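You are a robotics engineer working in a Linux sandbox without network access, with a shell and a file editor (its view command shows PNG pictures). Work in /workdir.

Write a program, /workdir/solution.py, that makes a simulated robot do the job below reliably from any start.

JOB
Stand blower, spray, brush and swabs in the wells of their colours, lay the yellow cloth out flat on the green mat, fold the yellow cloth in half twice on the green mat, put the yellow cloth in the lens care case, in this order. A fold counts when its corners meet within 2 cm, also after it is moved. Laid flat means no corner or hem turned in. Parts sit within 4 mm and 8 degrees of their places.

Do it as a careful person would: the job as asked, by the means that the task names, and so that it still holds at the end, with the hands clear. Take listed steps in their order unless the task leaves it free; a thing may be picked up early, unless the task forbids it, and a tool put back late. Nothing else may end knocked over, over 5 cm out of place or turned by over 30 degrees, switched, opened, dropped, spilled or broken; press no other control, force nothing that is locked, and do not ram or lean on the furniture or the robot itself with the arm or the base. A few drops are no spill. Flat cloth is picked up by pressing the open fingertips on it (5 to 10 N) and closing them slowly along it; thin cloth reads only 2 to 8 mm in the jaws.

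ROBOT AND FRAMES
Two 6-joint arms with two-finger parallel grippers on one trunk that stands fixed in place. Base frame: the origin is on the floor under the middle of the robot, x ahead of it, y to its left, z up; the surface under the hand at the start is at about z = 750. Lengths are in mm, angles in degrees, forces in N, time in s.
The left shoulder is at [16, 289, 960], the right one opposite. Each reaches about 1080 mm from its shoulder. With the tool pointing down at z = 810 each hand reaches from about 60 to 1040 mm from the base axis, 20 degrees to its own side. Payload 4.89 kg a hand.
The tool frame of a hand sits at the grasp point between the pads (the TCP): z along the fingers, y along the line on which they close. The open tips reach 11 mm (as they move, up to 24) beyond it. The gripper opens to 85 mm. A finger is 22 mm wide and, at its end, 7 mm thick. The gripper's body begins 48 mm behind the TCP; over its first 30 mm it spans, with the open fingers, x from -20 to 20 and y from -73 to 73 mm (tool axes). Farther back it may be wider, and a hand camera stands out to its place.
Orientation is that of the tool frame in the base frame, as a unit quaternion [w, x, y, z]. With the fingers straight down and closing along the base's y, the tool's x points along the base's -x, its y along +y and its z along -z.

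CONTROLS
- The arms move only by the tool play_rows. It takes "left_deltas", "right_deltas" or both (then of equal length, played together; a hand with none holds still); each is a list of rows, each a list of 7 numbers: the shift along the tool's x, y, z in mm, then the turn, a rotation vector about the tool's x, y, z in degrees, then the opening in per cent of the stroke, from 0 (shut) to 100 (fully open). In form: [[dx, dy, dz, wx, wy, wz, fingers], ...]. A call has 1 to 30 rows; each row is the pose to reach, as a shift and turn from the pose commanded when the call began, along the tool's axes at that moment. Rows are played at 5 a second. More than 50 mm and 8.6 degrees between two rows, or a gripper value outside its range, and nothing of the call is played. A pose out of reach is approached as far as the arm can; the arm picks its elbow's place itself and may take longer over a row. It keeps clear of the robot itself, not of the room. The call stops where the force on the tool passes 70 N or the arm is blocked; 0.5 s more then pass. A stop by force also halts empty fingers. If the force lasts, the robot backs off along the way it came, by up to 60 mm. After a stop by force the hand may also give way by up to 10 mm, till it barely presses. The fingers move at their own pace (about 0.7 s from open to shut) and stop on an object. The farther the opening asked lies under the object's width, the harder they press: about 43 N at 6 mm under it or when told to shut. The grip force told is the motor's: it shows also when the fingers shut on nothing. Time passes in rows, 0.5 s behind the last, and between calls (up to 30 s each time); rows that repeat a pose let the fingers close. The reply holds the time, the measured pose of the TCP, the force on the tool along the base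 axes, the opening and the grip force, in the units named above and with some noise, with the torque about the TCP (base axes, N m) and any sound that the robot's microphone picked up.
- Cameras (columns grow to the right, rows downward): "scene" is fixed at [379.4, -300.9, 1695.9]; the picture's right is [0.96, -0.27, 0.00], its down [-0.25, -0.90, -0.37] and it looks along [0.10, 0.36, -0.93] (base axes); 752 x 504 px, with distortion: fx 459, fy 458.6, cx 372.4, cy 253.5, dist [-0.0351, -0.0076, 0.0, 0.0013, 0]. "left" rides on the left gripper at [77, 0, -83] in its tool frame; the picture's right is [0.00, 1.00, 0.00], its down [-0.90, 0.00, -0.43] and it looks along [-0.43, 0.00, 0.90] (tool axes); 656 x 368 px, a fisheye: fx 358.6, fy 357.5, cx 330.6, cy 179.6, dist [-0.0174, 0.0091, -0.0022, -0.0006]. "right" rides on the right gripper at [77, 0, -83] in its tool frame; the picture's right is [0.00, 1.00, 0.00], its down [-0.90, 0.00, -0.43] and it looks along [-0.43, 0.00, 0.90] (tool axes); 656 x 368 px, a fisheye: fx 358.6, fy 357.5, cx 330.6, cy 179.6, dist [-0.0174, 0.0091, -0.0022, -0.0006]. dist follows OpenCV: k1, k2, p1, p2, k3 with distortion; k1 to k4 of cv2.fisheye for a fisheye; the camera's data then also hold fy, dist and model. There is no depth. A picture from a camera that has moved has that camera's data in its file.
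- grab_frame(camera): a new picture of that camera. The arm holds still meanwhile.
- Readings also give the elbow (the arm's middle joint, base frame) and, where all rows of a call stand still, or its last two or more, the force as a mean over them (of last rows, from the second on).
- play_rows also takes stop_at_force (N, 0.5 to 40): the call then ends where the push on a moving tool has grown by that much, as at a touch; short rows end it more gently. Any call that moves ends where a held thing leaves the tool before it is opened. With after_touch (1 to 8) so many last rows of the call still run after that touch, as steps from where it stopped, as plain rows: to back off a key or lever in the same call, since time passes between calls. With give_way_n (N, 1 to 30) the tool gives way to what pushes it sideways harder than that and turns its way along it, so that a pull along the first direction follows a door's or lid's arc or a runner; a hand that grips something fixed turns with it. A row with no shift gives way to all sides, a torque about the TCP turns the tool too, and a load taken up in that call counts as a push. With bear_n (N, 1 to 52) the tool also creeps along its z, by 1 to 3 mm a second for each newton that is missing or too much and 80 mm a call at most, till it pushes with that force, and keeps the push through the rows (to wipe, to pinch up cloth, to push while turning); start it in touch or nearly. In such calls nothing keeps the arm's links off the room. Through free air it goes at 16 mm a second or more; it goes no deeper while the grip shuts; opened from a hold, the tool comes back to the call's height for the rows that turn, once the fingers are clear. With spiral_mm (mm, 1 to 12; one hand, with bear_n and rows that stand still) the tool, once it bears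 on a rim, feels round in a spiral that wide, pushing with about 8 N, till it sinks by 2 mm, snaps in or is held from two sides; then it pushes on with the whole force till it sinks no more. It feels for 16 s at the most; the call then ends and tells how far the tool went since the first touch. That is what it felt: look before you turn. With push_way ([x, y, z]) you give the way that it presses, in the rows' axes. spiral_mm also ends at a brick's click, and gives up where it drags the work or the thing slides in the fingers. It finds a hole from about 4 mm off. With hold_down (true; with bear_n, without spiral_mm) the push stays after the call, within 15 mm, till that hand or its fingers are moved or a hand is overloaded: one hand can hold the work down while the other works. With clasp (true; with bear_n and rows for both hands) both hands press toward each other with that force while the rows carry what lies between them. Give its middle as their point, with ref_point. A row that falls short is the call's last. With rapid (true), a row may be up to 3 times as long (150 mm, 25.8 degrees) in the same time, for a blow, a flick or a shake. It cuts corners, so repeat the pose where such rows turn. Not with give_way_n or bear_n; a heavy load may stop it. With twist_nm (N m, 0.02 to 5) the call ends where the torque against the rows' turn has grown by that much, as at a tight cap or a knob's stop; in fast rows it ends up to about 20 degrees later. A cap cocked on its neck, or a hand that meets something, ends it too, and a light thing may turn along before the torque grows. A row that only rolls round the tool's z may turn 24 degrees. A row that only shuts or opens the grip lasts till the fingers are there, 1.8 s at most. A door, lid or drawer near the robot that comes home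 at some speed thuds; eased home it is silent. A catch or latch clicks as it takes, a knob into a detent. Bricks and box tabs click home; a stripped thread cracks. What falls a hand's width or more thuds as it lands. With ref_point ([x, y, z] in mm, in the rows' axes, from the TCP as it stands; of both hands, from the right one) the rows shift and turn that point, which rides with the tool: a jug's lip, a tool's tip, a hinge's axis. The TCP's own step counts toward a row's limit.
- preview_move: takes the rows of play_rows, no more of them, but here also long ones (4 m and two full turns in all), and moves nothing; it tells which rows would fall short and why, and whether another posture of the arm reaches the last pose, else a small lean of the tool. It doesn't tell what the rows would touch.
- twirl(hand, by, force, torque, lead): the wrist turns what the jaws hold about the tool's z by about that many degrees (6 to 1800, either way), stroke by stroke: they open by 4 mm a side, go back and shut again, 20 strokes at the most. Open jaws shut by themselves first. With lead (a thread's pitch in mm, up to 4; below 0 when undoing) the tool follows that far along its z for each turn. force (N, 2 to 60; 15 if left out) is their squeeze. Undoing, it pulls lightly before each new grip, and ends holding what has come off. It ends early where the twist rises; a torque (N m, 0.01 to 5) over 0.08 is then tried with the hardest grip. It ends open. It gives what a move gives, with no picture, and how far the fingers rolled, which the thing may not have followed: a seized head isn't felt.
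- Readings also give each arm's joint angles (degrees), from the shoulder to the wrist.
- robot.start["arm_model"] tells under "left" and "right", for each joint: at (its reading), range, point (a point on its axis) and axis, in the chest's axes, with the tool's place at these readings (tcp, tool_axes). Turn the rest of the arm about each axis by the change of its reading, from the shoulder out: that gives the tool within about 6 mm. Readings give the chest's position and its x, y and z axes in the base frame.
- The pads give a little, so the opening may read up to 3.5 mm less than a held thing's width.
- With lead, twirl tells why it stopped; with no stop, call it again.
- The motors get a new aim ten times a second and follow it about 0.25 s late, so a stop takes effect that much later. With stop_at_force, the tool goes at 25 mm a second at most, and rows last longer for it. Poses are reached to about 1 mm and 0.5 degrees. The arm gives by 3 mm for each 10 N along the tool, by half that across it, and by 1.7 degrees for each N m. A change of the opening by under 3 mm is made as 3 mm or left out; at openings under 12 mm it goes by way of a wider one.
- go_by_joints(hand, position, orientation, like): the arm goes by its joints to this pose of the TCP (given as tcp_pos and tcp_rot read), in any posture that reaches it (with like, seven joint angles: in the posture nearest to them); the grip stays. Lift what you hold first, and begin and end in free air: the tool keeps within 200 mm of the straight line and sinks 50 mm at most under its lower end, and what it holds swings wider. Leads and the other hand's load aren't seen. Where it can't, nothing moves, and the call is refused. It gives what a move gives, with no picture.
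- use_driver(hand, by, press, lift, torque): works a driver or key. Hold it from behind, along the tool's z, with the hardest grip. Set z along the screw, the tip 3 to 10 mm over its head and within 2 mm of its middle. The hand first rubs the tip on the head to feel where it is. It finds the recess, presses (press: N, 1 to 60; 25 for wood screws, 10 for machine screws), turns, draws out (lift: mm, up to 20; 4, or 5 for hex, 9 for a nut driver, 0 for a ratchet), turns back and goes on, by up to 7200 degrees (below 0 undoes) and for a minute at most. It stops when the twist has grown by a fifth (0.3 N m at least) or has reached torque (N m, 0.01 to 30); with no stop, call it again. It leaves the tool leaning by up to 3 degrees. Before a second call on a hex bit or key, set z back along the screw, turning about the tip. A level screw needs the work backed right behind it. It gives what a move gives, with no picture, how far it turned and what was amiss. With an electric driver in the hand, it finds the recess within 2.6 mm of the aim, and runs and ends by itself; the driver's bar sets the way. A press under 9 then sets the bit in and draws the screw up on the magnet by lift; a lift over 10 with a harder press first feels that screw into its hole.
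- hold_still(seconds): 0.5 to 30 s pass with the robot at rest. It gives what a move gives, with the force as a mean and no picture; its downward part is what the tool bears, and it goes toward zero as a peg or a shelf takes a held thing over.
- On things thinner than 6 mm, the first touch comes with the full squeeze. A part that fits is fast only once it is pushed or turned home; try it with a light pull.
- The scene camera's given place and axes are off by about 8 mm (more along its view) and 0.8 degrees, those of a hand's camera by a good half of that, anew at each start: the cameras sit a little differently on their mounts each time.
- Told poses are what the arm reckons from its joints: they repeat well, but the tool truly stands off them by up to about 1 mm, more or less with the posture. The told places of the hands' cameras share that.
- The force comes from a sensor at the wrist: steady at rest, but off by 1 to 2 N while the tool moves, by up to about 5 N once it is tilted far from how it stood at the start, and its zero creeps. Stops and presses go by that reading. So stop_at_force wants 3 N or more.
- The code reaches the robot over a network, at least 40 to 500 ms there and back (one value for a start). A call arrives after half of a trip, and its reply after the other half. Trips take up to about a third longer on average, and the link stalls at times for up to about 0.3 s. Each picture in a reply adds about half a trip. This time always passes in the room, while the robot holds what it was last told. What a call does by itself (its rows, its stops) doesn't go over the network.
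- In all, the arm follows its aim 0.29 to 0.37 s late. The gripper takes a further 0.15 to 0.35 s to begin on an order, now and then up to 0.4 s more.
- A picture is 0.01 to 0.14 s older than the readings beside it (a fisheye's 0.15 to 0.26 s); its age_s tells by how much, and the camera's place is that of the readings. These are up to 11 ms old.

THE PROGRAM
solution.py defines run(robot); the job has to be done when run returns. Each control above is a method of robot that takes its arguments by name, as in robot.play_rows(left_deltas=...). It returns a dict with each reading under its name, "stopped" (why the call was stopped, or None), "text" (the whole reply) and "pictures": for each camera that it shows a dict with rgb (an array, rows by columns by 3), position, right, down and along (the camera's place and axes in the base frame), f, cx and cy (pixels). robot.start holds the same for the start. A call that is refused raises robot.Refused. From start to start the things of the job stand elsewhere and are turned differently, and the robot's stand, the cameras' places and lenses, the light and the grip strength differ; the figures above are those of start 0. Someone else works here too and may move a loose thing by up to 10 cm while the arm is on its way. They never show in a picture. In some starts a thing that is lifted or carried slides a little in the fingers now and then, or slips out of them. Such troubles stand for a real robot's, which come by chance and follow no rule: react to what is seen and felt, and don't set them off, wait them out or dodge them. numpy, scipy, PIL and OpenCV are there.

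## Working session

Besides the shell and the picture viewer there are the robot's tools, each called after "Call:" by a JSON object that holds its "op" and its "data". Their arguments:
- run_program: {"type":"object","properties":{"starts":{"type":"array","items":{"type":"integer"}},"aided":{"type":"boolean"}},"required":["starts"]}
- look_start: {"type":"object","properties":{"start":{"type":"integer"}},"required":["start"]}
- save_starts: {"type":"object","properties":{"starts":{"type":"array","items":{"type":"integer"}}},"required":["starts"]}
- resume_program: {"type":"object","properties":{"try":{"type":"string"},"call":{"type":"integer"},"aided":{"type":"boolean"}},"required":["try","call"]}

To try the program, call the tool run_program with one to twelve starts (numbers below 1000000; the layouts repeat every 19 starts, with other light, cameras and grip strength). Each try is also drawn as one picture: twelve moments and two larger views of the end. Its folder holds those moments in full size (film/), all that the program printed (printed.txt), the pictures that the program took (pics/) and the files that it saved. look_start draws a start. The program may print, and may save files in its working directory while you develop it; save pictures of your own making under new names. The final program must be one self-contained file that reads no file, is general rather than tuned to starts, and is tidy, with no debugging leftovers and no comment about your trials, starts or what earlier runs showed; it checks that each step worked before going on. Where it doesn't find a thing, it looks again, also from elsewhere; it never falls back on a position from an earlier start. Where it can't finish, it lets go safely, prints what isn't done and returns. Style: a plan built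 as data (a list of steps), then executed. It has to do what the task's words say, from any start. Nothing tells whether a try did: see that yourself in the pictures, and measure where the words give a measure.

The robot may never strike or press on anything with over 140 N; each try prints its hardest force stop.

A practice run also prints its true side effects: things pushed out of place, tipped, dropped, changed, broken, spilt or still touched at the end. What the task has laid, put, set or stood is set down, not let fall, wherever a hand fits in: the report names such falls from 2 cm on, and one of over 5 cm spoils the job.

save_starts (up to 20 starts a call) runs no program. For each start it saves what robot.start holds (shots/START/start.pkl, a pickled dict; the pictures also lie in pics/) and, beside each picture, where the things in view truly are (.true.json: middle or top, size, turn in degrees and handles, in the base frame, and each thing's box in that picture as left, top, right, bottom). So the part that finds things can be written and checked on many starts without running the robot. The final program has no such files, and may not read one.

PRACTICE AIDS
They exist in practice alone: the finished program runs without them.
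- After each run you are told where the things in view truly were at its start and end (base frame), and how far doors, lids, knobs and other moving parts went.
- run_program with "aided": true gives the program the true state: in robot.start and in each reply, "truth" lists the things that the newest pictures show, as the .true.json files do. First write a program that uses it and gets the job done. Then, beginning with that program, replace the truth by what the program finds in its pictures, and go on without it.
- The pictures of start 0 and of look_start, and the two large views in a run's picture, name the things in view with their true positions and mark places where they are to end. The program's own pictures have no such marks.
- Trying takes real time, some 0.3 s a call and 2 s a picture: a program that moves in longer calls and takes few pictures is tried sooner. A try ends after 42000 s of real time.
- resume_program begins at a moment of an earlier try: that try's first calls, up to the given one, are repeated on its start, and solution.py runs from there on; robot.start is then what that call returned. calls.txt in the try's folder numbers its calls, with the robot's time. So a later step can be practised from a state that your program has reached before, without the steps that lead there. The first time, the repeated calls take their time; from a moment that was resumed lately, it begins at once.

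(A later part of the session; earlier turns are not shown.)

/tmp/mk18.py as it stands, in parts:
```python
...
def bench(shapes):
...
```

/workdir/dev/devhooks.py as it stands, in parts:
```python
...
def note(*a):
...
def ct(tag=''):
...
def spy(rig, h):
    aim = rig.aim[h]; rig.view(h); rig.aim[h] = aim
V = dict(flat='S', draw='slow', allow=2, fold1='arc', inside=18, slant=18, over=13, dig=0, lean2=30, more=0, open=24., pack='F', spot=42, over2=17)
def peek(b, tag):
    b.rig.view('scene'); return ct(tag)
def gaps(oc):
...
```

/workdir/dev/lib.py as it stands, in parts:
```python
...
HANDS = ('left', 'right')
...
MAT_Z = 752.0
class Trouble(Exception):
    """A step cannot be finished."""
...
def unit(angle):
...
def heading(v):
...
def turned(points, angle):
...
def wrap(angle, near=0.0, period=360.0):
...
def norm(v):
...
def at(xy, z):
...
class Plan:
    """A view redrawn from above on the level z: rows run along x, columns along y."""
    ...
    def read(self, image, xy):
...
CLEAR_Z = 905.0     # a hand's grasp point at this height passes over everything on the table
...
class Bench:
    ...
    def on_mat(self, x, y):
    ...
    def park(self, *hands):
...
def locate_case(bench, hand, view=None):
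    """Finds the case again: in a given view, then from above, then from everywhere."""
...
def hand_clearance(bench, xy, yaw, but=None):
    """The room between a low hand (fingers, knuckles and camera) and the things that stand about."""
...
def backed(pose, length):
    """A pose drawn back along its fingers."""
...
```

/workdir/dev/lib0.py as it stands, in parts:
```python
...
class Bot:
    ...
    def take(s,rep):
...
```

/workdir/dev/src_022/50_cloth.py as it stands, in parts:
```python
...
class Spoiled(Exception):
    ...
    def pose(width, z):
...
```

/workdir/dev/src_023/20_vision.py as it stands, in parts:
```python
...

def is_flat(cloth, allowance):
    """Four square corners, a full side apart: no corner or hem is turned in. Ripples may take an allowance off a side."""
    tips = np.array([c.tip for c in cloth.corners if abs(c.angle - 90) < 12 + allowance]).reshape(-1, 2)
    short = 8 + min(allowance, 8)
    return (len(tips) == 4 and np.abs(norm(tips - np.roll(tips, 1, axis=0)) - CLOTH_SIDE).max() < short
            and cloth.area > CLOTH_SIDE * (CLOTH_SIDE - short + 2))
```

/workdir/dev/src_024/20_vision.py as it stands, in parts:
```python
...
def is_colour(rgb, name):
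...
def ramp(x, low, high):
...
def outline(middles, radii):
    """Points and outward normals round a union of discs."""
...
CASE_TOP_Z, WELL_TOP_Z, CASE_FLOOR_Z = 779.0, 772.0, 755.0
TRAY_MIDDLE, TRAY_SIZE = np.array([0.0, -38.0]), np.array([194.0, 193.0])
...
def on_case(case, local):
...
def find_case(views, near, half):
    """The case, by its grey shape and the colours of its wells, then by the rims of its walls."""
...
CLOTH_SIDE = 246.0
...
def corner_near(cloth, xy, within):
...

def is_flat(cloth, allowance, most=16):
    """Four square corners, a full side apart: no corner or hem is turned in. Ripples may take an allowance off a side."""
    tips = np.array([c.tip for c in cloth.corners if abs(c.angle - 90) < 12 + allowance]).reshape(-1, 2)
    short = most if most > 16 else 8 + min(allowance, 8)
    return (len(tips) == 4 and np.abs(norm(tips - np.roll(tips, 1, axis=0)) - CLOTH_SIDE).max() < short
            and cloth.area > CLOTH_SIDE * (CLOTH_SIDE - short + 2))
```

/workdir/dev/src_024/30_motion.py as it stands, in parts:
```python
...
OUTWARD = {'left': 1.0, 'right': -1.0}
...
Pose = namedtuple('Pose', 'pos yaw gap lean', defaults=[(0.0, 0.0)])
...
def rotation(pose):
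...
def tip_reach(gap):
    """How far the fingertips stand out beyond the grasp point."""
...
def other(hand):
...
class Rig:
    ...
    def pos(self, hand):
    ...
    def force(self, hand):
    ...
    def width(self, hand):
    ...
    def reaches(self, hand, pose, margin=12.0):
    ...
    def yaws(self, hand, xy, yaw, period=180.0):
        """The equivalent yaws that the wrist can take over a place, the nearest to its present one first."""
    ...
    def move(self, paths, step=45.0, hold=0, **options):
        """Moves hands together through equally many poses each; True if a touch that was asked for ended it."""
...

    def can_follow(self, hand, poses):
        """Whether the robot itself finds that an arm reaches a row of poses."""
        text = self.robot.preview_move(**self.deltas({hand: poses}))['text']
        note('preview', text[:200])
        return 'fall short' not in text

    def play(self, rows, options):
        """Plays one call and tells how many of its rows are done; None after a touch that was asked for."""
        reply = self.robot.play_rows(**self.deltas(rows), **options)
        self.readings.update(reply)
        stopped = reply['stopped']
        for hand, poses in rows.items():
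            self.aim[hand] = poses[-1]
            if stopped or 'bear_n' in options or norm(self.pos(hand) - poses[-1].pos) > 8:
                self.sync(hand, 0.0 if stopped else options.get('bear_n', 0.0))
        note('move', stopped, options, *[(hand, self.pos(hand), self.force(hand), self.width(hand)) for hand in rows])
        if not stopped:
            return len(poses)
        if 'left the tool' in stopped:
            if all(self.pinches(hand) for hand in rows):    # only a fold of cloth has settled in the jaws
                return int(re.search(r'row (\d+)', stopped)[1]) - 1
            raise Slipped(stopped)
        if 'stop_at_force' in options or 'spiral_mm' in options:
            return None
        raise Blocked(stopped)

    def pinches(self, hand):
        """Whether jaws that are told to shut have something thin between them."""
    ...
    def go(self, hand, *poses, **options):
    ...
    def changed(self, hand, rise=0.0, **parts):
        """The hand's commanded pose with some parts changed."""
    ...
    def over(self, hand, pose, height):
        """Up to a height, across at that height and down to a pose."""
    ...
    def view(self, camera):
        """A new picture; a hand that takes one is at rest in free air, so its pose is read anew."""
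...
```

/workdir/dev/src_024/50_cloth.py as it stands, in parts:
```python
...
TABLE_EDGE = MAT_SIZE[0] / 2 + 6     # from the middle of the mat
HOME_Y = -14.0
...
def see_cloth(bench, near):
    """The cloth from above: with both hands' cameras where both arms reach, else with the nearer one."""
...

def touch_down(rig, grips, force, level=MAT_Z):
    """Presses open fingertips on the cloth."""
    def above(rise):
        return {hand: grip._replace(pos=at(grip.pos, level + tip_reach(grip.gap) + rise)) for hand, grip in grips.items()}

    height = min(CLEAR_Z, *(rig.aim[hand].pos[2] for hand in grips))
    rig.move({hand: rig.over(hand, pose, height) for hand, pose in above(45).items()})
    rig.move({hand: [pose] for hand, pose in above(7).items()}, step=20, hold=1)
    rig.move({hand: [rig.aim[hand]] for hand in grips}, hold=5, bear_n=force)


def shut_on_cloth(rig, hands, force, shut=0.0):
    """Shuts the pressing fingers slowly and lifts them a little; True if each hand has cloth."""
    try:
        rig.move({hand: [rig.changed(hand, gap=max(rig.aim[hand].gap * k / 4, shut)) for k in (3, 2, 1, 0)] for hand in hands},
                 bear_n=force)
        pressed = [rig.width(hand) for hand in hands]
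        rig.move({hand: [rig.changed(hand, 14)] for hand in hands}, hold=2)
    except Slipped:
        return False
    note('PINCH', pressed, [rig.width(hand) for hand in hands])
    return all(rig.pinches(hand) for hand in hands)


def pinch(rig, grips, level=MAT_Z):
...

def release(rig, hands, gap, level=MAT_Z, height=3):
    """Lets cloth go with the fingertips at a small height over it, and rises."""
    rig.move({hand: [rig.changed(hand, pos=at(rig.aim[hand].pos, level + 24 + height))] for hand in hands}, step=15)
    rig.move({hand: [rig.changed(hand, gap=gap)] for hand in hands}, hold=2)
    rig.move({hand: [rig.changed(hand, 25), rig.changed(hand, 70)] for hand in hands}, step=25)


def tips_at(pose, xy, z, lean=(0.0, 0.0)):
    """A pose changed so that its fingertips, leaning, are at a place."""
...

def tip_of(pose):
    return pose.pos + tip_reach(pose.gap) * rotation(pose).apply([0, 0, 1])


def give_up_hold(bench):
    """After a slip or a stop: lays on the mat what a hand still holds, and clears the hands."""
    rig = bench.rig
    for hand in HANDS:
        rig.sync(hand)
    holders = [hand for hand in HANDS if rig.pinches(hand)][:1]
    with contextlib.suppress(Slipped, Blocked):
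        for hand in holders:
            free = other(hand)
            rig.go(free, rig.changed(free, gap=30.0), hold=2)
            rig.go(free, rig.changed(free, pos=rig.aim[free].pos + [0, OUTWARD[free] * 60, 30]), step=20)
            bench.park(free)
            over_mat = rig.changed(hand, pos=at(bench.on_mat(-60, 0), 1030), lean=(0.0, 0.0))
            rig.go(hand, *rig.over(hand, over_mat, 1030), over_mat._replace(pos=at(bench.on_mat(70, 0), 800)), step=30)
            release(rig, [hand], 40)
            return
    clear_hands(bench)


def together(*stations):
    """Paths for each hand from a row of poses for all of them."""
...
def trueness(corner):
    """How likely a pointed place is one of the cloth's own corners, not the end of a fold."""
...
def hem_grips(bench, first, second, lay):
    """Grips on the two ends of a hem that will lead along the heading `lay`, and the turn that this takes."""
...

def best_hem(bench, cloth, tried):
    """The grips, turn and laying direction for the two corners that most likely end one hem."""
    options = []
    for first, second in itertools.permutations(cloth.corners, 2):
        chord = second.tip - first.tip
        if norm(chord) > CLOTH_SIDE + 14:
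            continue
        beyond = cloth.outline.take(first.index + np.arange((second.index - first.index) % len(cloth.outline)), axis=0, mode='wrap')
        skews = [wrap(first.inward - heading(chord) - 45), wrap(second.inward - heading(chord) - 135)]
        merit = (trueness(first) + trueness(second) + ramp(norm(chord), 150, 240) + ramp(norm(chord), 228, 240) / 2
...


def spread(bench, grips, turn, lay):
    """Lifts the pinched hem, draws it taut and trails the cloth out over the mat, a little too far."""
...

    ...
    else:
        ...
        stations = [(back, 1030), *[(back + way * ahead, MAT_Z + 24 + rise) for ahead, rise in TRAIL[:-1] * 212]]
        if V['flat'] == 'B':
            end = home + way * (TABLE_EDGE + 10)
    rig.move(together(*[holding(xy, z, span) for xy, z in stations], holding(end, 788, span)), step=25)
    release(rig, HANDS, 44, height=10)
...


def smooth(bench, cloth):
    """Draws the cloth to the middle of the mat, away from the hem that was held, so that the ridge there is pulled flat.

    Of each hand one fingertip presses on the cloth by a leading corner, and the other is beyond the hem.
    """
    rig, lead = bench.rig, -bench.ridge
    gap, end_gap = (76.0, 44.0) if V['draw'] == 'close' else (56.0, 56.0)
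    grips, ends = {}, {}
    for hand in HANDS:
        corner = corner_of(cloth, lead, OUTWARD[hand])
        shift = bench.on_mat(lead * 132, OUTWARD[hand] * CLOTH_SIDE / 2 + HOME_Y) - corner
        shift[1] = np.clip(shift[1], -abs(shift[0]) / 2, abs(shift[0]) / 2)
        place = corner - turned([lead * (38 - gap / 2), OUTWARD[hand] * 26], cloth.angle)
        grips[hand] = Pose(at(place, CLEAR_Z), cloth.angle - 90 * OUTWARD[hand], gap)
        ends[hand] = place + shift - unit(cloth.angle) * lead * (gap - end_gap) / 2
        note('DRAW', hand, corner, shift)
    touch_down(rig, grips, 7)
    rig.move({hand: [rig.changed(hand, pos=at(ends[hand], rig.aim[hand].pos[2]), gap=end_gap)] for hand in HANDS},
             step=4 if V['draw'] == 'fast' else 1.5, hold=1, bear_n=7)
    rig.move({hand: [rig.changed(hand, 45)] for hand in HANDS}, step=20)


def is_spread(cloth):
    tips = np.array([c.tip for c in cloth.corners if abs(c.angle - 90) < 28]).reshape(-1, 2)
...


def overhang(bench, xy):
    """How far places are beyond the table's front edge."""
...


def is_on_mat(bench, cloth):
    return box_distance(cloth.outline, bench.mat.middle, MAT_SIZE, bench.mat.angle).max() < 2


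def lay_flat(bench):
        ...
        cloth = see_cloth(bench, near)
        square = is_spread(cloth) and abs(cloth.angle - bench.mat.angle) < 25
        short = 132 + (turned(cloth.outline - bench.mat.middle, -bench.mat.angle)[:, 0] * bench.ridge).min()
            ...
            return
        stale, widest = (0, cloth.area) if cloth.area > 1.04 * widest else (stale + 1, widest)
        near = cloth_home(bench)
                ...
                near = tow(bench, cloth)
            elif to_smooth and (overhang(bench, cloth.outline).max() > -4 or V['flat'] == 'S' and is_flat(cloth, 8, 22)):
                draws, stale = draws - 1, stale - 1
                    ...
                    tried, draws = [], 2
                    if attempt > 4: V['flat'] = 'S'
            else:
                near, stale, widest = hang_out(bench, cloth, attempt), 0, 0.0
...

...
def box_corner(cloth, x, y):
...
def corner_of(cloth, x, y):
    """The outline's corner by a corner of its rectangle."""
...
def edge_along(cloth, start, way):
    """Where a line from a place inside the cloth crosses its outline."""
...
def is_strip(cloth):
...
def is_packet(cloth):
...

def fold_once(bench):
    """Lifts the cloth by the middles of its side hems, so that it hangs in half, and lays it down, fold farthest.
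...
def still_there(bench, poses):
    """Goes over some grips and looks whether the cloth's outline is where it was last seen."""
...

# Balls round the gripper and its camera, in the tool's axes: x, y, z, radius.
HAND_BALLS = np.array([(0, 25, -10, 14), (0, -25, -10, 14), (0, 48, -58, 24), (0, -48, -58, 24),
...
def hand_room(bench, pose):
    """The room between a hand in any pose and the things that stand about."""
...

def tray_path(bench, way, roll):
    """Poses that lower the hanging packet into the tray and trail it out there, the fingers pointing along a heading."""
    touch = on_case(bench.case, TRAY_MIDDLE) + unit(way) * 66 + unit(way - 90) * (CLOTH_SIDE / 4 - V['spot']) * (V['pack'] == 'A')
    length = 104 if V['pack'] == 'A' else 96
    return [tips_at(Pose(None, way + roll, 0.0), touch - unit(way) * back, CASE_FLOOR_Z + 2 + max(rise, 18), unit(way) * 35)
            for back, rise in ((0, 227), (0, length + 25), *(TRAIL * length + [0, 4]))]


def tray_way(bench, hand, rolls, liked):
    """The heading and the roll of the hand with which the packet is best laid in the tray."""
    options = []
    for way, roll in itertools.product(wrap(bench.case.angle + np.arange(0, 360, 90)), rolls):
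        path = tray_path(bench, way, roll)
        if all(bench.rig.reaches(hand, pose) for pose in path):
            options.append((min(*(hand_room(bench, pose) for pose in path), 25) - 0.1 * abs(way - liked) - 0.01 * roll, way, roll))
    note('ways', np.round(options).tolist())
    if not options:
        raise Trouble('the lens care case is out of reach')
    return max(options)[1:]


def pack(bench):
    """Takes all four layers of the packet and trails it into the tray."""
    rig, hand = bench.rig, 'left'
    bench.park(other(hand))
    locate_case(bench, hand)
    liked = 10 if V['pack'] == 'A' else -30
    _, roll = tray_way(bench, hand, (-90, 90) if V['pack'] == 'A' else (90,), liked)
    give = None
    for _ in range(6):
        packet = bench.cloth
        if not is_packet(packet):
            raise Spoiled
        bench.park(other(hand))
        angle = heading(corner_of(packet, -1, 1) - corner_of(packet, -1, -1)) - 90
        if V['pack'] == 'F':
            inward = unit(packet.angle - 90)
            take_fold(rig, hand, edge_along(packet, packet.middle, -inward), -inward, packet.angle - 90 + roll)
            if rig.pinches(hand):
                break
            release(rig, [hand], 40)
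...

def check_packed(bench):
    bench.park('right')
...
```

```bash
cd /workdir/runs; for s in 152 154 157 160 164 155 170; do echo == $s; grep -E "outline|TRUE seen|DRAW|TAUT|DONE lay" 024_start$s/log.txt | cut -c1-260 | awk '/DONE lay/{print; exit} {print}' | tail -9; done
```

```text
== 152
[182 392.1|1939] outline area 0.97 [564.77  47.69] [251.97 246.8 ] 0.0 [([444, -70], 99, 0.9, 2), ([689, -74], 62, 0.7, 3), ([679, 169], 87, 1.2, 3), ([443, 170], 96, 0.7, 1)]
[189 408.4|2089] TAUT 212.7 2.4 2.4 lay 0.0
[196 422.8|2240] TRUE seen [[447, 169, 753], [446, -72, 753], [687, -76, 764], [681, 165, 755]] open 0.96 top 768.0 sides [241.0, 241.0, 241.0, 234.0]
[196 422.8|2240] outline area 0.97 [566.49  45.59] [252.04 247.71] -0.83 [([444, -72], 98, 0.7, 1), ([689, -75], 72, 0.8, 2), ([683, 165], 88, 1.9, 2), ([446, 169], 97, 0.6, 1)]
[196 422.8|2240] DRAW left [446.48 169.92] [-35.67  -2.04]
[196 422.8|2240] DRAW right [444.34 -72.03] [-33.53  -6.09]
[204 441.1|2370] TRUE seen [[417, 166, 753], [414, -76, 753], [658, -81, 759], [657, 167, 753]] open 1.0 top 760.0 sides [242.0, 244.0, 248.0, 240.0]
[204 441.1|2370] outline area 1.02 [535.81  43.38] [247.99 251.  ] 0.0 [([412, -75], 99, 0.5, 1), ([660, -81], 83, 0.7, 2), ([658, 167], 91, 0.6, 1), ([415, 167], 97, 1.0, 1)]
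[204 441.1|2370] DONE lay the cloth out flat
== 154
[190 436.5|2316] outline area 0.92 [575.75  42.53] [236.64 248.42] -0.86 [([462, -78], 94, 1.2, 0), ([693, -72], 86, 0.6, 2), ([690, 147], 89, 2.5, 14), ([458, 166], 83, 1.9, 2)]
[197 458.9|2537] TAUT 218.01 2.4 2.4 lay 180.0
[204 472.8|2657] TRUE seen [[681, 167, 754], [458, 170, 755], [459, -78, 754], [691, -70, 753]] open 0.95 top 769.0 sides [223.0, 248.0, 232.0, 237.0]
[204 472.8|2657] outline area 0.94 [574.13  44.99] [236.29 248.98] -0.75 [([458, -77], 92, 1.8, 0), ([689, -72], 91, 0.8, 2), ([689, 162], 83, 1.8, 9), ([456, 170], 83, 1.8, 1)]
[204 472.8|2657] DRAW left [689.36 162.86] [37.15  4.91]
[204 472.8|2657] DRAW right [689.51 -72.52] [37.01 -5.71]
[212 490.0|2768] TRUE seen [[721, 171, 756], [479, 171, 753], [476, -75, 753], [719, -72, 753]] open 0.99 top 761.0 sides [242.0, 246.0, 243.0, 243.0]
[212 490.0|2768] outline area 1.0 [599.45  47.77] [249.87 248.  ] -0.0 [([475, -73], 94, 1.4, 1), ([719, -74], 91, 1.3, 2), ([721, 168], 91, 0.4, 2), ([478, 171], 93, 1.2, 0)]
[212 490.0|2768] DONE lay the cloth out flat
== 157
[138 335.0|1818] outline area 0.99 [654.06  65.4 ] [252.93 246.54] -1.15 [([529, -51], 98, 0.5, 1), ([775, -58], 95, 0.6, 1), ([781, 135], 134, 0.9, 46), ([528, 185], 86, 0.5, 2)]
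[145 356.1|1999] TAUT 219.5 2.3 2.3 lay 0.0
[155 374.9|2138] TRUE seen [[549, -77, 753], [779, -74, 753], [775, 169, 753], [546, 165, 753]] open 0.97 top 768.0 sides [230.0, 243.0, 229.0, 242.0]
[155 374.9|2138] outline area 0.97 [662.71  45.16] [240.06 251.29] -0.67 [([548, -79], 87, 1.0, 3), ([781, -79], 90, 1.3, 6), ([781, 169], 91, 1.7, 6), ([545, 163], 93, 0.8, 1)]
[155 374.9|2138] DRAW left [545.82 163.93] [-34.36   5.46]
[155 374.9|2138] DRAW right [548.03 -79.95] [-36.57   3.34]
[163 396.1|2285] TRUE seen [[516, -76, 753], [757, -75, 753], [763, 169, 753], [521, 170, 753]] open 1.0 top 760.0 sides [241.0, 244.0, 242.0, 246.0]
[163 396.1|2285] outline area 1.01 [639.22  45.92] [246.65 250.39] -0.85 [([515, -77], 86, 0.9, 1), ([756, -76], 100, 1.2, 1), ([762, 169], 90, 1.7, 0), ([520, 169], 92, 0.9, 0)]
[163 396.1|2285] DONE lay the cloth out flat
== 160
[213 471.0|3993] outline area 0.89 [522.78  44.78] [244.29 245.3 ] -3.56 [([398, -56], 111, 2.9, 9), ([632, -65], 114, 3.5, 5), ([639, -41], 149, 1.8, 30), ([628, 153], 88, 2.4, 28), ([414, 174], 92, 2.0, 1)]
[227 498.5|4153] TRUE seen [[423, 176, 753], [405, -56, 771], [631, -71, 753], [610, 154, 753]] open 0.87 top 771.0 sides [233.0, 227.0, 226.0, 188.0]
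[227 498.5|4153] outline area 0.87 [526.37  44.56] [245.35 241.91] -5.21 [([398, -49], 110, 2.7, 9), ([639, -68], 86, 2.4, 8), ([634, 148], 92, 2.0, 24), ([425, 175], 93, 2.0, 2)]
[234 524.2|4433] TAUT 219.3 2.5 2.8 lay 0.0
[244 541.3|4573] TRUE seen [[416, -96, 753], [628, -58, 764], [627, 163, 753], [400, 148, 756]] open 0.91 top 778.0 sides [216.0, 221.0, 228.0, 245.0]
[244 541.3|4573] outline area 0.91 [523.92  33.51] [242.65 244.72] 3.24 [([413, -92], 94, 1.9, 3), ([636, -73], 93, 5.3, 17), ([630, 161], 96, 4.5, 3), ([400, 148], 92, 1.7, 0)]
[251 558.4|4723] TAUT 210.21 2.0 2.5 lay 180.0
[261 574.2|4852] TRUE seen [[364, -72, 753], [582, -66, 761], [601, 163, 753], [363, 163, 753]] open 0.97 top 768.0 sides [218.0, 230.0, 238.0, 235.0]
[261 574.2|4852] outline area 0.96 [475.81  44.32] [244.   246.86] -2.73 [([363, -72], 103, 1.6, 0), ([578, -68], 146, 2.6, 4), ([593, -41], 147, 1.1, 27), ([600, 161], 90, 2.3, 1), ([366, 172], 100, 2.3, 10)]
== 164
[181 468.0|2531] outline area 0.84 [587.85 103.89] [210.27 249.9 ] -3.25 [([477, -14], 88, 0.6, 0), ([682, -25], 90, 1.3, 47), ([690, 220], 103, 4.0, 30), ([492, 228], 98, 0.7, 0)]
[188 488.8|2711] TAUT 215.11 2.4 2.4 lay 180.0
[195 504.0|2842] TRUE seen [[641, 214, 764], [413, 218, 754], [414, -28, 753], [644, -25, 753]] open 0.94 top 768.0 sides [228.0, 246.0, 230.0, 239.0]
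[195 504.0|2842] outline area 0.94 [528.79  94.7 ] [232.66 249.17] -0.47 [([414, -29], 92, 1.2, 1), ([644, -24], 92, 0.3, 0), ([646, 213], 86, 1.2, 5), ([414, 219], 88, 1.6, 2)]
[195 504.0|2842] DRAW left [646.87 213.55] [29.13  5.45]
[195 504.0|2842] DRAW right [644.28 -24.51] [31.72 -2.49]
[203 525.4|2959] TRUE seen [[660, 217, 764], [421, 219, 753], [418, -28, 753], [664, -26, 753]] open 0.99 top 766.0 sides [239.0, 247.0, 246.0, 243.0]
[203 525.4|2959] outline area 1.01 [541.96  95.55] [249.92 249.01] -0.04 [([419, -27], 94, 1.0, 1), ([663, -26], 94, 0.5, 0), ([668, 217], 85, 1.1, 8), ([420, 218], 95, 1.0, 0)]
[203 525.4|2959] DONE lay the cloth out flat
== 155
[292 601.9|2962] outline area 0.54 [582.69  66.03] [220.84 241.84] 30.53 [([549, -90], 44, 1.2, 0), ([725, 42], 91, 0.2, 1), ([595, 209], 129, 5.1, 28), ([558, 191], 123, 2.7, 38)]
[299 620.2|3154] TAUT 188.21 2.4 1.9 lay 0.0
[306 634.8|3275] TRUE seen [[594, 163, 753], [594, -78, 757], [831, -81, 755], [829, 157, 755]] open 0.96 top 768.0 sides [241.0, 237.0, 238.0, 235.0]
[306 634.8|3275] outline area 0.94 [711.1   38.12] [241.46 242.95] -1.37 [([593, -79], 90, 0.3, 1), ([829, -86], 78, 1.3, 6), ([830, 157], 87, 1.6, 1), ([593, 162], 84, 0.7, 0)]
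[306 634.8|3275] DRAW left [593.74 162.36] [-32.56   6.62]
[306 634.8|3275] DRAW right [593.36 -79.01] [-32.18   1.99]
[314 651.9|3380] TRUE seen [[581, 166, 753], [563, -70, 756], [808, -78, 753], [808, 163, 753]] open 0.98 top 768.0 sides [237.0, 245.0, 241.0, 227.0]
[314 651.9|3380] outline area 0.95 [687.64  43.7 ] [243.19 247.01] -1.08 [([807, -79], 89, 0.8, 2), ([808, 162], 85, 0.9, 0), ([575, 168], 94, 0.8, 6), ([563, -70], 91, 0.9, 0)]
[314 651.9|3380] DONE lay the cloth out flat
== 170
[156 337.5|2027] outline area 0.71 [525.8  161.18] [240.57 202.52] -5.09 [([397, 74], 89, 0.5, 0), ([627, 49], 85, 1.9, 3), ([570, 259], 126, 0.5, 19), ([430, 269], 99, 0.4, 35)]
[163 361.6|2279] TAUT 214.0 2.3 2.9 lay 180.0
[170 375.0|2409] TRUE seen [[590, 22, 753], [590, 264, 753], [360, 268, 753], [353, 32, 761]] open 0.95 top 768.0 sides [242.0, 230.0, 236.0, 237.0]
[170 375.0|2409] outline area 0.95 [473.92 141.22] [239.5  249.45] -0.94 [([379, 17], 142, 1.1, 30), ([591, 23], 94, 1.4, 2), ([589, 264], 88, 1.2, 0), ([358, 267], 90, 1.3, 1), ([353, 37], 109, 1.9, 5)]
[170 375.0|2409] DRAW left [589.99 264.36] [34.01  4.64]
[170 375.0|2409] DRAW right [591.67  23.13] [32.33 -0.13]
[178 391.5|2516] TRUE seen [[608, 27, 753], [615, 263, 753], [368, 266, 753], [377, 24, 764]] open 0.96 top 768.0 sides [236.0, 247.0, 242.0, 231.0]
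[178 391.5|2516] outline area 0.97 [490.85 142.91] [247.55 247.49] 0.32 [([375, 27], 107, 1.1, 3), ([607, 25], 77, 2.7, 1), ([614, 264], 89, 0.9, 1), ([366, 265], 89, 0.8, 1)]
[178 391.5|2516] DONE lay the cloth out flat
```

```bash
cd /workdir/dev; cat > /tmp/edit.py <<'E'
import re
p='/workdir/dev/src/50_cloth.py'; s=open(p).read()
def cut(a,b,new):
    global s
    i=s.index(a); j=s.index(b,i) if b else len(s)
    s=s[:i]+new+s[j:]
cut('def touch_down','def shut_on_cloth','''def tip_of(pose):
    return pose.pos + tip_reach(pose.gap) * rotation(pose).apply([0, 0, 1])


def standing(pose, xy, level):
    """A pose shifted so that its fingertips are over a place, with their lowest corner at a level."""
    axes = rotation(pose).as_matrix()
    middle = level + np.abs(axes[2, :2]) @ [11, pose.gap / 2 + 7]
    return pose._replace(pos=at(xy, middle) - tip_reach(pose.gap) * axes[:, 2])


def touch_down(rig, grips, force, level=MAT_Z):
    """Presses open fingertips on the cloth, at the grips' places."""
    touches = {hand: standing(grip, grip.pos, level) for hand, grip in grips.items()}
    height = min(CLEAR_Z, *(rig.aim[hand].pos[2] for hand in grips))
    rig.move({hand: rig.over(hand, backed(pose, 45), height) for hand, pose in touches.items()})
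    rig.move({hand: [backed(pose, 7)] for hand, pose in touches.items()}, step=20, hold=1)
    rig.move({hand: [rig.aim[hand]] for hand in grips}, hold=5, bear_n=force)


''')
cut('def release','def give_up_hold','''def release(rig, hands, gap, level=MAT_Z, height=3):
    """Lets cloth go with the fingertips at a small height over it, and draws back."""
    rig.move({hand: [standing(rig.aim[hand], tip_of(rig.aim[hand]), level + height)] for hand in hands}, step=15)
    rig.move({hand: [rig.changed(hand, gap=gap)] for hand in hands}, hold=2)
    rig.move({hand: [backed(rig.aim[hand], 25), backed(rig.aim[hand], 70)] for hand in hands}, step=25)


''')
cut('def best_hem','def spread','''def waviness(line):
    """How much a line turns in all, either way."""
    steps = np.diff(line[5:-5:6], axis=0)
    return np.abs(wrap(np.diff([heading(step) for step in steps]))).sum()


def best_hem(bench, cloth, tried):
    """The grips, turn and laying direction for the two corners that most likely end one hem."""
    options = []
    for first, second in itertools.permutations(cloth.corners, 2):
        chord = second.tip - first.tip
        if norm(chord) > CLOTH_SIDE + 14:
            continue
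        edge = cloth.outline.take(first.index + np.arange((second.index - first.index) % len(cloth.outline)), axis=0, mode='wrap')
        skews = [wrap(first.inward - heading(chord) - 45), wrap(second.inward - heading(chord) - 135)]
        merit = (trueness(first) + trueness(second) + 0.25 * ramp(norm(chord), 150, 240) + 0.15 * ramp(norm(chord), 228, 240)
                 - np.abs(skews).sum() / 340 - min(waviness(edge), 400) / 300
                 - sum(norm(first.tip - a) + norm(second.tip - b) < 70 for a, b in tried))
        for way, cost in ((0, 0.0), (180, 0.1)):
            lay = bench.mat.angle + way
            if found := hem_grips(bench, first, second, lay):
                options.append((merit - cost - abs(found[1]) / 1500, *found, lay, (first.tip, second.tip)))
    note('hems', [(round(float(o[0]), 2), int(o[2]), int(o[3]), np.int32(o[4]).tolist()) for o in sorted(options, key=lambda o: -o[0])[:4]])
    return max(options, key=lambda option: option[0], default=None)


''')
s=s.replace('''        if V['flat'] == 'B':
            end = home + way * (TABLE_EDGE + 10)
''','')
cut('def smooth','def is_spread','''def smooth(bench, cloth):
    """Draws the cloth to the middle of the mat, away from the hem that was held, so that the ridge there is pulled flat."""
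    rig, lead = bench.rig, -bench.ridge
    grips, ends = {}, {}
    for hand in HANDS:
        corner = corner_of(cloth, lead, OUTWARD[hand])
        shift = bench.on_mat(lead * 132, OUTWARD[hand] * CLOTH_SIDE / 2 + HOME_Y) - corner
        shift[0] = lead * np.clip(lead * shift[0], 14, V['drag'])
        shift[1] = np.clip(shift[1], -abs(shift[0]) / 2, abs(shift[0]) / 2)
        if V['along']:
            place = corner - turned([lead * V['press'], OUTWARD[hand] * 28], cloth.angle)
            grips[hand] = Pose(at(place, CLEAR_Z), cloth.angle, 24.0)
        else:
            place = corner - turned([lead * (V['press'] - 28), OUTWARD[hand] * 26], cloth.angle)
            grips[hand] = Pose(at(place, CLEAR_Z), cloth.angle - 90 * OUTWARD[hand], 56.0)
        ends[hand] = place + shift
        note('DRAW', hand, corner, shift)
    touch_down(rig, grips, V['force'])
    rig.move({hand: [rig.changed(hand, pos=at(ends[hand], rig.aim[hand].pos[2]))] for hand in HANDS}, step=2.5, hold=1, bear_n=V['force'])
    rig.move({hand: [rig.changed(hand, 45)] for hand in HANDS}, step=20)


''')
cut('def overhang','def is_on_mat','''def can_smooth(bench, cloth):
    """Whether the cloth lies square and open, with a sound hem and room to draw it on the side away from its ridge."""
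    lead = -bench.ridge
    corners = [corner_near(cloth, box_corner(cloth, lead, side), 22) for side in (-1, 1)]
    return (is_spread(cloth) and abs(cloth.angle - bench.mat.angle) < 25 and cloth.area > 0.92 * CLOTH_SIDE ** 2
            and all(corner and abs(corner.angle - 90) < 15 for corner in corners)
            and norm(corners[0].tip - corners[1].tip) > CLOTH_SIDE - 12
            and (turned(cloth.outline - bench.mat.middle, -bench.mat.angle)[:, 0] * lead).max() < 129)


''')
cut('        square = is_spread(cloth)','        stale, widest = (0','''        to_smooth = draws > 0 and can_smooth(bench, cloth)
        if is_flat(cloth, 0 if to_smooth else V['allow'] * max(attempt - 3, 0)) and is_on_mat(bench, cloth):
            return
''')
s=s.replace("elif to_smooth and (overhang(bench, cloth.outline).max() > -4 or V['flat'] == 'S' and is_flat(cloth, 8, 22)):","elif to_smooth:")
s=s.replace("                    if attempt > 4: V['flat'] = 'S'\n","")
cut('def fold_once','# Balls round','''def still_there(bench, grips):
    """Goes over some grips and looks whether the cloth's outline is where it was last seen."""
    rig, cloth = bench.rig, bench.cloth
    rig.move({hand: rig.over(hand, backed(standing(grip, grip.pos, MAT_Z), 130), CLEAR_Z) for hand, grip in grips.items()}, hold=2)
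    for hand, grip in grips.items():
        plan = Plan(rig.view(hand), grip.pos, 110, MAT_Z + 2, 2.0)
        inside = np.zeros(plan.seen.shape, np.uint8)
        cv2.fillPoly(inside, [np.int32((cloth.outline - plan.origin)[:, ::-1] / plan.step)], 1)
        differs = np.where(inside, is_colour(plan.rgb, 'green'), is_colour(plan.rgb, 'yellow')) & plan.seen
        differs = ndimage.binary_opening(differs, np.ones((7, 7)))
        note('differs', differs.sum() * 4)
        if differs.sum() * plan.step ** 2 > 600:
            return False
    return True


def facing(left, right, gap, lean):
    """Grips on the two ends of a line, closing across it, with the cameras outward and the fingers leaning inward."""
    side = heading(left - right)
    return {hand: Pose(at(xy, CLEAR_Z), side - 90 - 90 * OUTWARD[hand], gap, -OUTWARD[hand] * unit(side) * lean)
            for hand, xy in zip(HANDS, (left, right))}


def drape(bench, slant, middle):
    """Lifts what both hands pinch till it hangs in half, combs it over the table's edge and lays it down, fold foremost."""
    rig = bench.rig
    begin = {hand: rig.aim[hand] for hand in HANDS}
    left, right = (tip_of(begin[hand])[:2] for hand in HANDS)
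    turn = heading(left - right) - 90

    def holding(xy, rise, angle):
        half = unit(angle + 90) * norm(left - right) / 2
        return {hand: standing(pose._replace(yaw=pose.yaw + angle - turn, lean=turned(pose.lean, angle - turn)),
                               xy + OUTWARD[hand] * half, MAT_Z + rise) for hand, pose in begin.items()}

    square = bench.mat.angle
    end = middle + unit(square + slant) * 44
    run = (end - bench.on_mat(-TABLE_EDGE - 22, 0)) @ unit(square) / unit(slant / 2)[0]
    out = end - unit(square + slant / 2) * run
    rig.move(together(holding((left + right) / 2, 132, turn)), step=20)
    rig.move(together(holding(out, 132, square)), step=25, hold=2)
    spy(rig, 'right'); note('GAPS hanging', gaps(ct('hanging')))
    rig.move(together(*[holding(out + unit(square + slant * share / 2) * run * share, rise, square + slant * share)
                        for share, rise in ((0, 62), (0.26, 32), (0.5, 23), (0.75, 16), (1, 11))]), step=15, hold=1)
    note('GAPS held', gaps(ct('held')), [rig.width(h) for h in HANDS])
    release(rig, HANDS, 30)
    return see_cloth(bench, middle)


def fold_once(bench):
    """Drapes the cloth from the middles of its side hems and lays it slanted, the lower hem standing out a little."""
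    for gap in (40.0, 46.0, 52.0, 42.0):
        cloth = bench.cloth
        if not is_flat(cloth, 14):
            raise Spoiled
        middles = []
        for hand in HANDS:
            near, far = (corner_of(cloth, x, OUTWARD[hand]) for x in (-1, 1))
            ahead = bench.ridge * (CLOTH_SIDE - norm(far - near)) / 2 - (V['expose'] + 4) / 2
            middles.append((near + far) / 2 + turned([ahead, -OUTWARD[hand] * 16], cloth.angle))
        grips = facing(*middles, gap, 0)
        if still_there(bench, grips) and pinch(bench.rig, grips):
            break
        see_cloth(bench, cloth.middle)
    else:
        raise Spoiled
    strip = drape(bench, V['slant'], bench.on_mat(0, -4))
    note('GAPS fold1', gaps(ct('fold1')), strip.size, strip.angle)
    if not is_strip(strip):
        raise Spoiled


def crease_ends(strip):
    """The places on the strip's fold and on its hem between which it is folded again."""
    left, right = corner_of(strip, -1, 1), corner_of(strip, -1, -1)
    angle = heading(left - right) - 90
    middle = (left + right) / 2 + turned([60, V['bias']], angle)
    return edge_along(strip, middle, unit(angle)), edge_along(strip, middle, -unit(angle))


def fold_again(bench):
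    """Drapes the strip from the middles of its fold and of its lower hem, which lifts the upper one with it."""
    for gap in (40.0, 46.0, 52.0):
        strip = bench.cloth
        if not is_strip(strip):
            raise Spoiled
        fold, hem = crease_ends(strip)
        across = unit(heading(fold - hem))
        grips = facing(fold - across * (V['fold_in'] + 10), hem + across * (V['hem_in'] + 10), gap, V['lean'])
        if still_there(bench, grips) and pinch(bench.rig, grips):
            break
        see_cloth(bench, strip.middle)
    else:
        raise Spoiled
    packet = drape(bench, 0, bench.on_mat(-25, HOME_Y))
    note('GAPS fold2', gaps(ct('fold2')), packet.size)
    if not is_packet(packet):
        raise Spoiled


def dab(bench, hand, packet, near, level):
    """Presses down the packet's corner by a place."""
    rig = bench.rig
    tip = min((corner_of(packet, x, y) for x in (-1, 1) for y in (-1, 1)), key=lambda xy: norm(xy - near))
    place = tip + unit(heading(packet.middle - tip)) * 13
    yaw = max(rig.yaws(hand, place, packet.angle, 90), key=lambda yaw: min(hand_clearance(bench, place, yaw), 30))
    touch_down(rig, {hand: Pose(at(place, CLEAR_Z), yaw, 0.0)}, 4, level + 12)
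    note('DAB', rig.pos(hand), rig.force(hand))
    rig.go(hand, rig.changed(hand, 50), step=20)


# ---------------------------------------------------------------- packing

''')
cut('def tray_path','def check_packed','''def tray_path(bench, way, roll):
    """Poses that comb the hanging packet over a wall of the tray and trail it out inside, along a heading."""
    wall = on_case(bench.case, TRAY_MIDDLE) - unit(way) * TRAY_SIZE[0] / 2
    return [standing(Pose(None, way + roll, 0.0), wall + unit(way) * ahead, CASE_FLOOR_Z + rise)
            for ahead, rise in ((-24, 150), (-24, 114), (15, 100), (60, 62), (105, 28), (141, 11))]


def tray_way(bench, hand, rolls):
    """The heading and the roll of the hand with which the packet is best laid in the tray."""
    options = []
    for way, roll in itertools.product(wrap(bench.case.angle + np.array([0, 90, 180])), rolls):
        path = tray_path(bench, way, roll)
        if all(bench.rig.reaches(hand, pose) for pose in path):
            room = min(hand_room(bench, pose) for pose in path)
            options.append((min(room, 25) - 0.05 * abs(way) - 0.01 * abs(way + roll), way, roll))
    note('ways', np.round(options).tolist())
    if not options:
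        raise Trouble('the lens care case is out of reach')
    return max(options)[1:]


def take_fold(rig, hand, edge, outward, yaw, inside=22, force=6):
    """Pinches a fold: one finger stays on the cloth inside it and the other sweeps in along the mat."""
    grip = Pose(at(edge + outward * (17 - inside), CLEAR_Z), yaw, 34.0)
    if force:
        touch_down(rig, {hand: grip}, force, MAT_Z + 4)
    else:
        low = standing(grip, grip.pos, MAT_Z + 5)
        rig.go(hand, *rig.over(hand, backed(low, 45), CLEAR_Z))
        rig.go(hand, low, step=15, hold=1)
    begin = rig.aim[hand]
    rig.go(hand, *[begin._replace(pos=begin.pos - at(outward * (34 - max(gap, 2)) / 2, 0), gap=gap)
                   for gap in (*np.repeat([29, 24, 18, 13], 2), 2, 0)], **(dict(bear_n=force) if force else {}))
    rig.go(hand, rig.changed(hand, 3), hold=1)
    note('FOLD PINCH', rig.width(hand), rig.pos(hand))
    return rig.pinches(hand)


def pack(bench):
    """Takes the packet by the middle of its last fold and trails it into the tray."""
    rig, hand = bench.rig, 'left'
    bench.park(other(hand))
    locate_case(bench, hand)
    _, roll = tray_way(bench, hand, (-90, 90))
    for _ in range(4):
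        packet = bench.cloth
        if not is_packet(packet):
            raise Spoiled
        bench.park(other(hand))
        outward = unit(packet.angle)
        edge = edge_along(packet, packet.middle, outward)
        if still_there(bench, {hand: Pose(at(edge, CLEAR_Z), packet.angle + roll, 34.0)}):
            if take_fold(rig, hand, edge, outward, packet.angle + roll, *V['take']):
                break
            release(rig, [hand], 40)
        see_cloth(bench, packet.middle)
    else:
        raise Spoiled
    begin, bench.busy = rig.aim[hand], hand
    rig.go(hand, *[standing(begin, begin.pos[:2] - outward * back, MAT_Z + rise) for back, rise in ((5, 35), (30, 90), (45, 150))],
           step=20, hold=2)
    spy(rig, hand); rig.view('scene'); note('GAPS hang', gaps(ct('hang')), rig.width(hand))
    for looks in (True, False):
        path = tray_path(bench, tray_way(bench, hand, [roll])[0], roll)
        rig.go(hand, path[0], step=25, hold=2)
        if looks:
            bench.case = find_case([rig.view(hand), rig.view('scene')], bench.case.middle, 130) or bench.case
    rig.go(hand, *path[1:], step=12, hold=1); spy(rig, hand); note('GAPS laid', gaps(ct('laid')), rig.force(hand))
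    bench.busy = None
    release(rig, [hand], 30, CASE_FLOOR_Z, 6)
    check_packed(bench)


''')
open(p,'w').write(s)
p='/workdir/dev/src/20_vision.py'; s=open(p).read()
cut('def is_flat',None,'''def is_flat(cloth, allowance):
    """Four square corners, a full side apart, round the full area: no corner or hem is turned in."""
    tips = np.array([c.tip for c in cloth.corners if abs(c.angle - 90) < 13 + allowance]).reshape(-1, 2)
    return (len(tips) == 4 and np.abs(norm(tips - np.roll(tips, 1, axis=0)) - CLOTH_SIDE).max() < 7 + allowance
            and cloth.area > CLOTH_SIDE * (CLOTH_SIDE - 4 - allowance))
''')
open(p,'w').write(s)
p='/workdir/dev/src/30_motion.py'; s=open(p).read()
cut('    def can_follow','    def play','')
open(p,'w').write(s)
p='/workdir/dev/devhooks.py'; s=open(p).read()
cut("V = dict(","def peek","V = dict(allow=2, drag=40, along=False, press=38, force=7, expose=10, slant=35, bias=3, fold_in=7, hem_in=3.5, lean=20, take=(22, 6))\n")
open(p,'w').write(s)
E
python /tmp/edit.py; ./mk.sh; grep -n "tips_at\|overhang\|push_out" src/*.py; python -c "import lib"
```

```text
(no output)
```

```bash
cd /workdir/dev; wc -l src/*.py; grep -n "^def " src/50_cloth.py | tr '\n' ' '; python -c "import lib; print('ok')"; ls /workdir/runs | tail -3
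```

```text
   219 src/10_camera.py
   541 src/20_vision.py
   179 src/30_motion.py
   608 src/40_items.py
   573 src/50_cloth.py
    56 src/90_main.py
  2176 total
15:def cloth_home(bench): 19:def search_cloth(bench): 28:def see_cloth(bench, near): 52:def tip_of(pose): 56:def standing(pose, xy, level): 63:def touch_down(rig, grips, force, level=MAT_Z): 72:def shut_on_cloth(rig, hands, force, shut=0.0): 85:def pinch(rig, grips, level=MAT_Z): 93:def release(rig, hands, gap, level=MAT_Z, height=3): 100:def give_up_hold(bench): 119:def together(*stations): 126:def free_grip(bench, xy, gap, *later): 138:def inside_point(cloth, way, depth=22): 147:def tow(bench, cloth): 161:def hang_out(bench, cloth, choice): 182:def trueness(corner): 187:def hem_grips(bench, first, second, lay): 204:def waviness(line): 210:def best_hem(bench, cloth, tried): 230:def spread(bench, grips, turn, lay): 265:def smooth(bench, cloth): 287:def is_spread(cloth): 292:def can_smooth(bench, cloth): 302:def is_on_mat(bench, cloth): 306:def lay_flat(bench): 340:def box_corner(cloth, x, y): 344:def corner_of(cloth, x, y): 350:def edge_along(cloth, start, way): 359:def is_strip(cloth): 363:def is_packet(cloth): 367:def still_there(bench, grips): 383:def facing(left, right, gap, lean): 390:def drape(bench, slant, middle): 416:def fold_once(bench): 439:def crease_ends(strip): 447:def fold_again(bench): 467:def dab(bench, hand, packet, near, level): 485:def hand_room(bench, pose): 492:def tray_path(bench, way, roll): 499:def tray_way(bench, hand, rolls): 513:def take_fold(rig, hand, edge, outward, yaw, inside=22, force=6): 530:def pack(bench): 565:def check_packed(bench): ok
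024_start164
024_start168
024_start170
```

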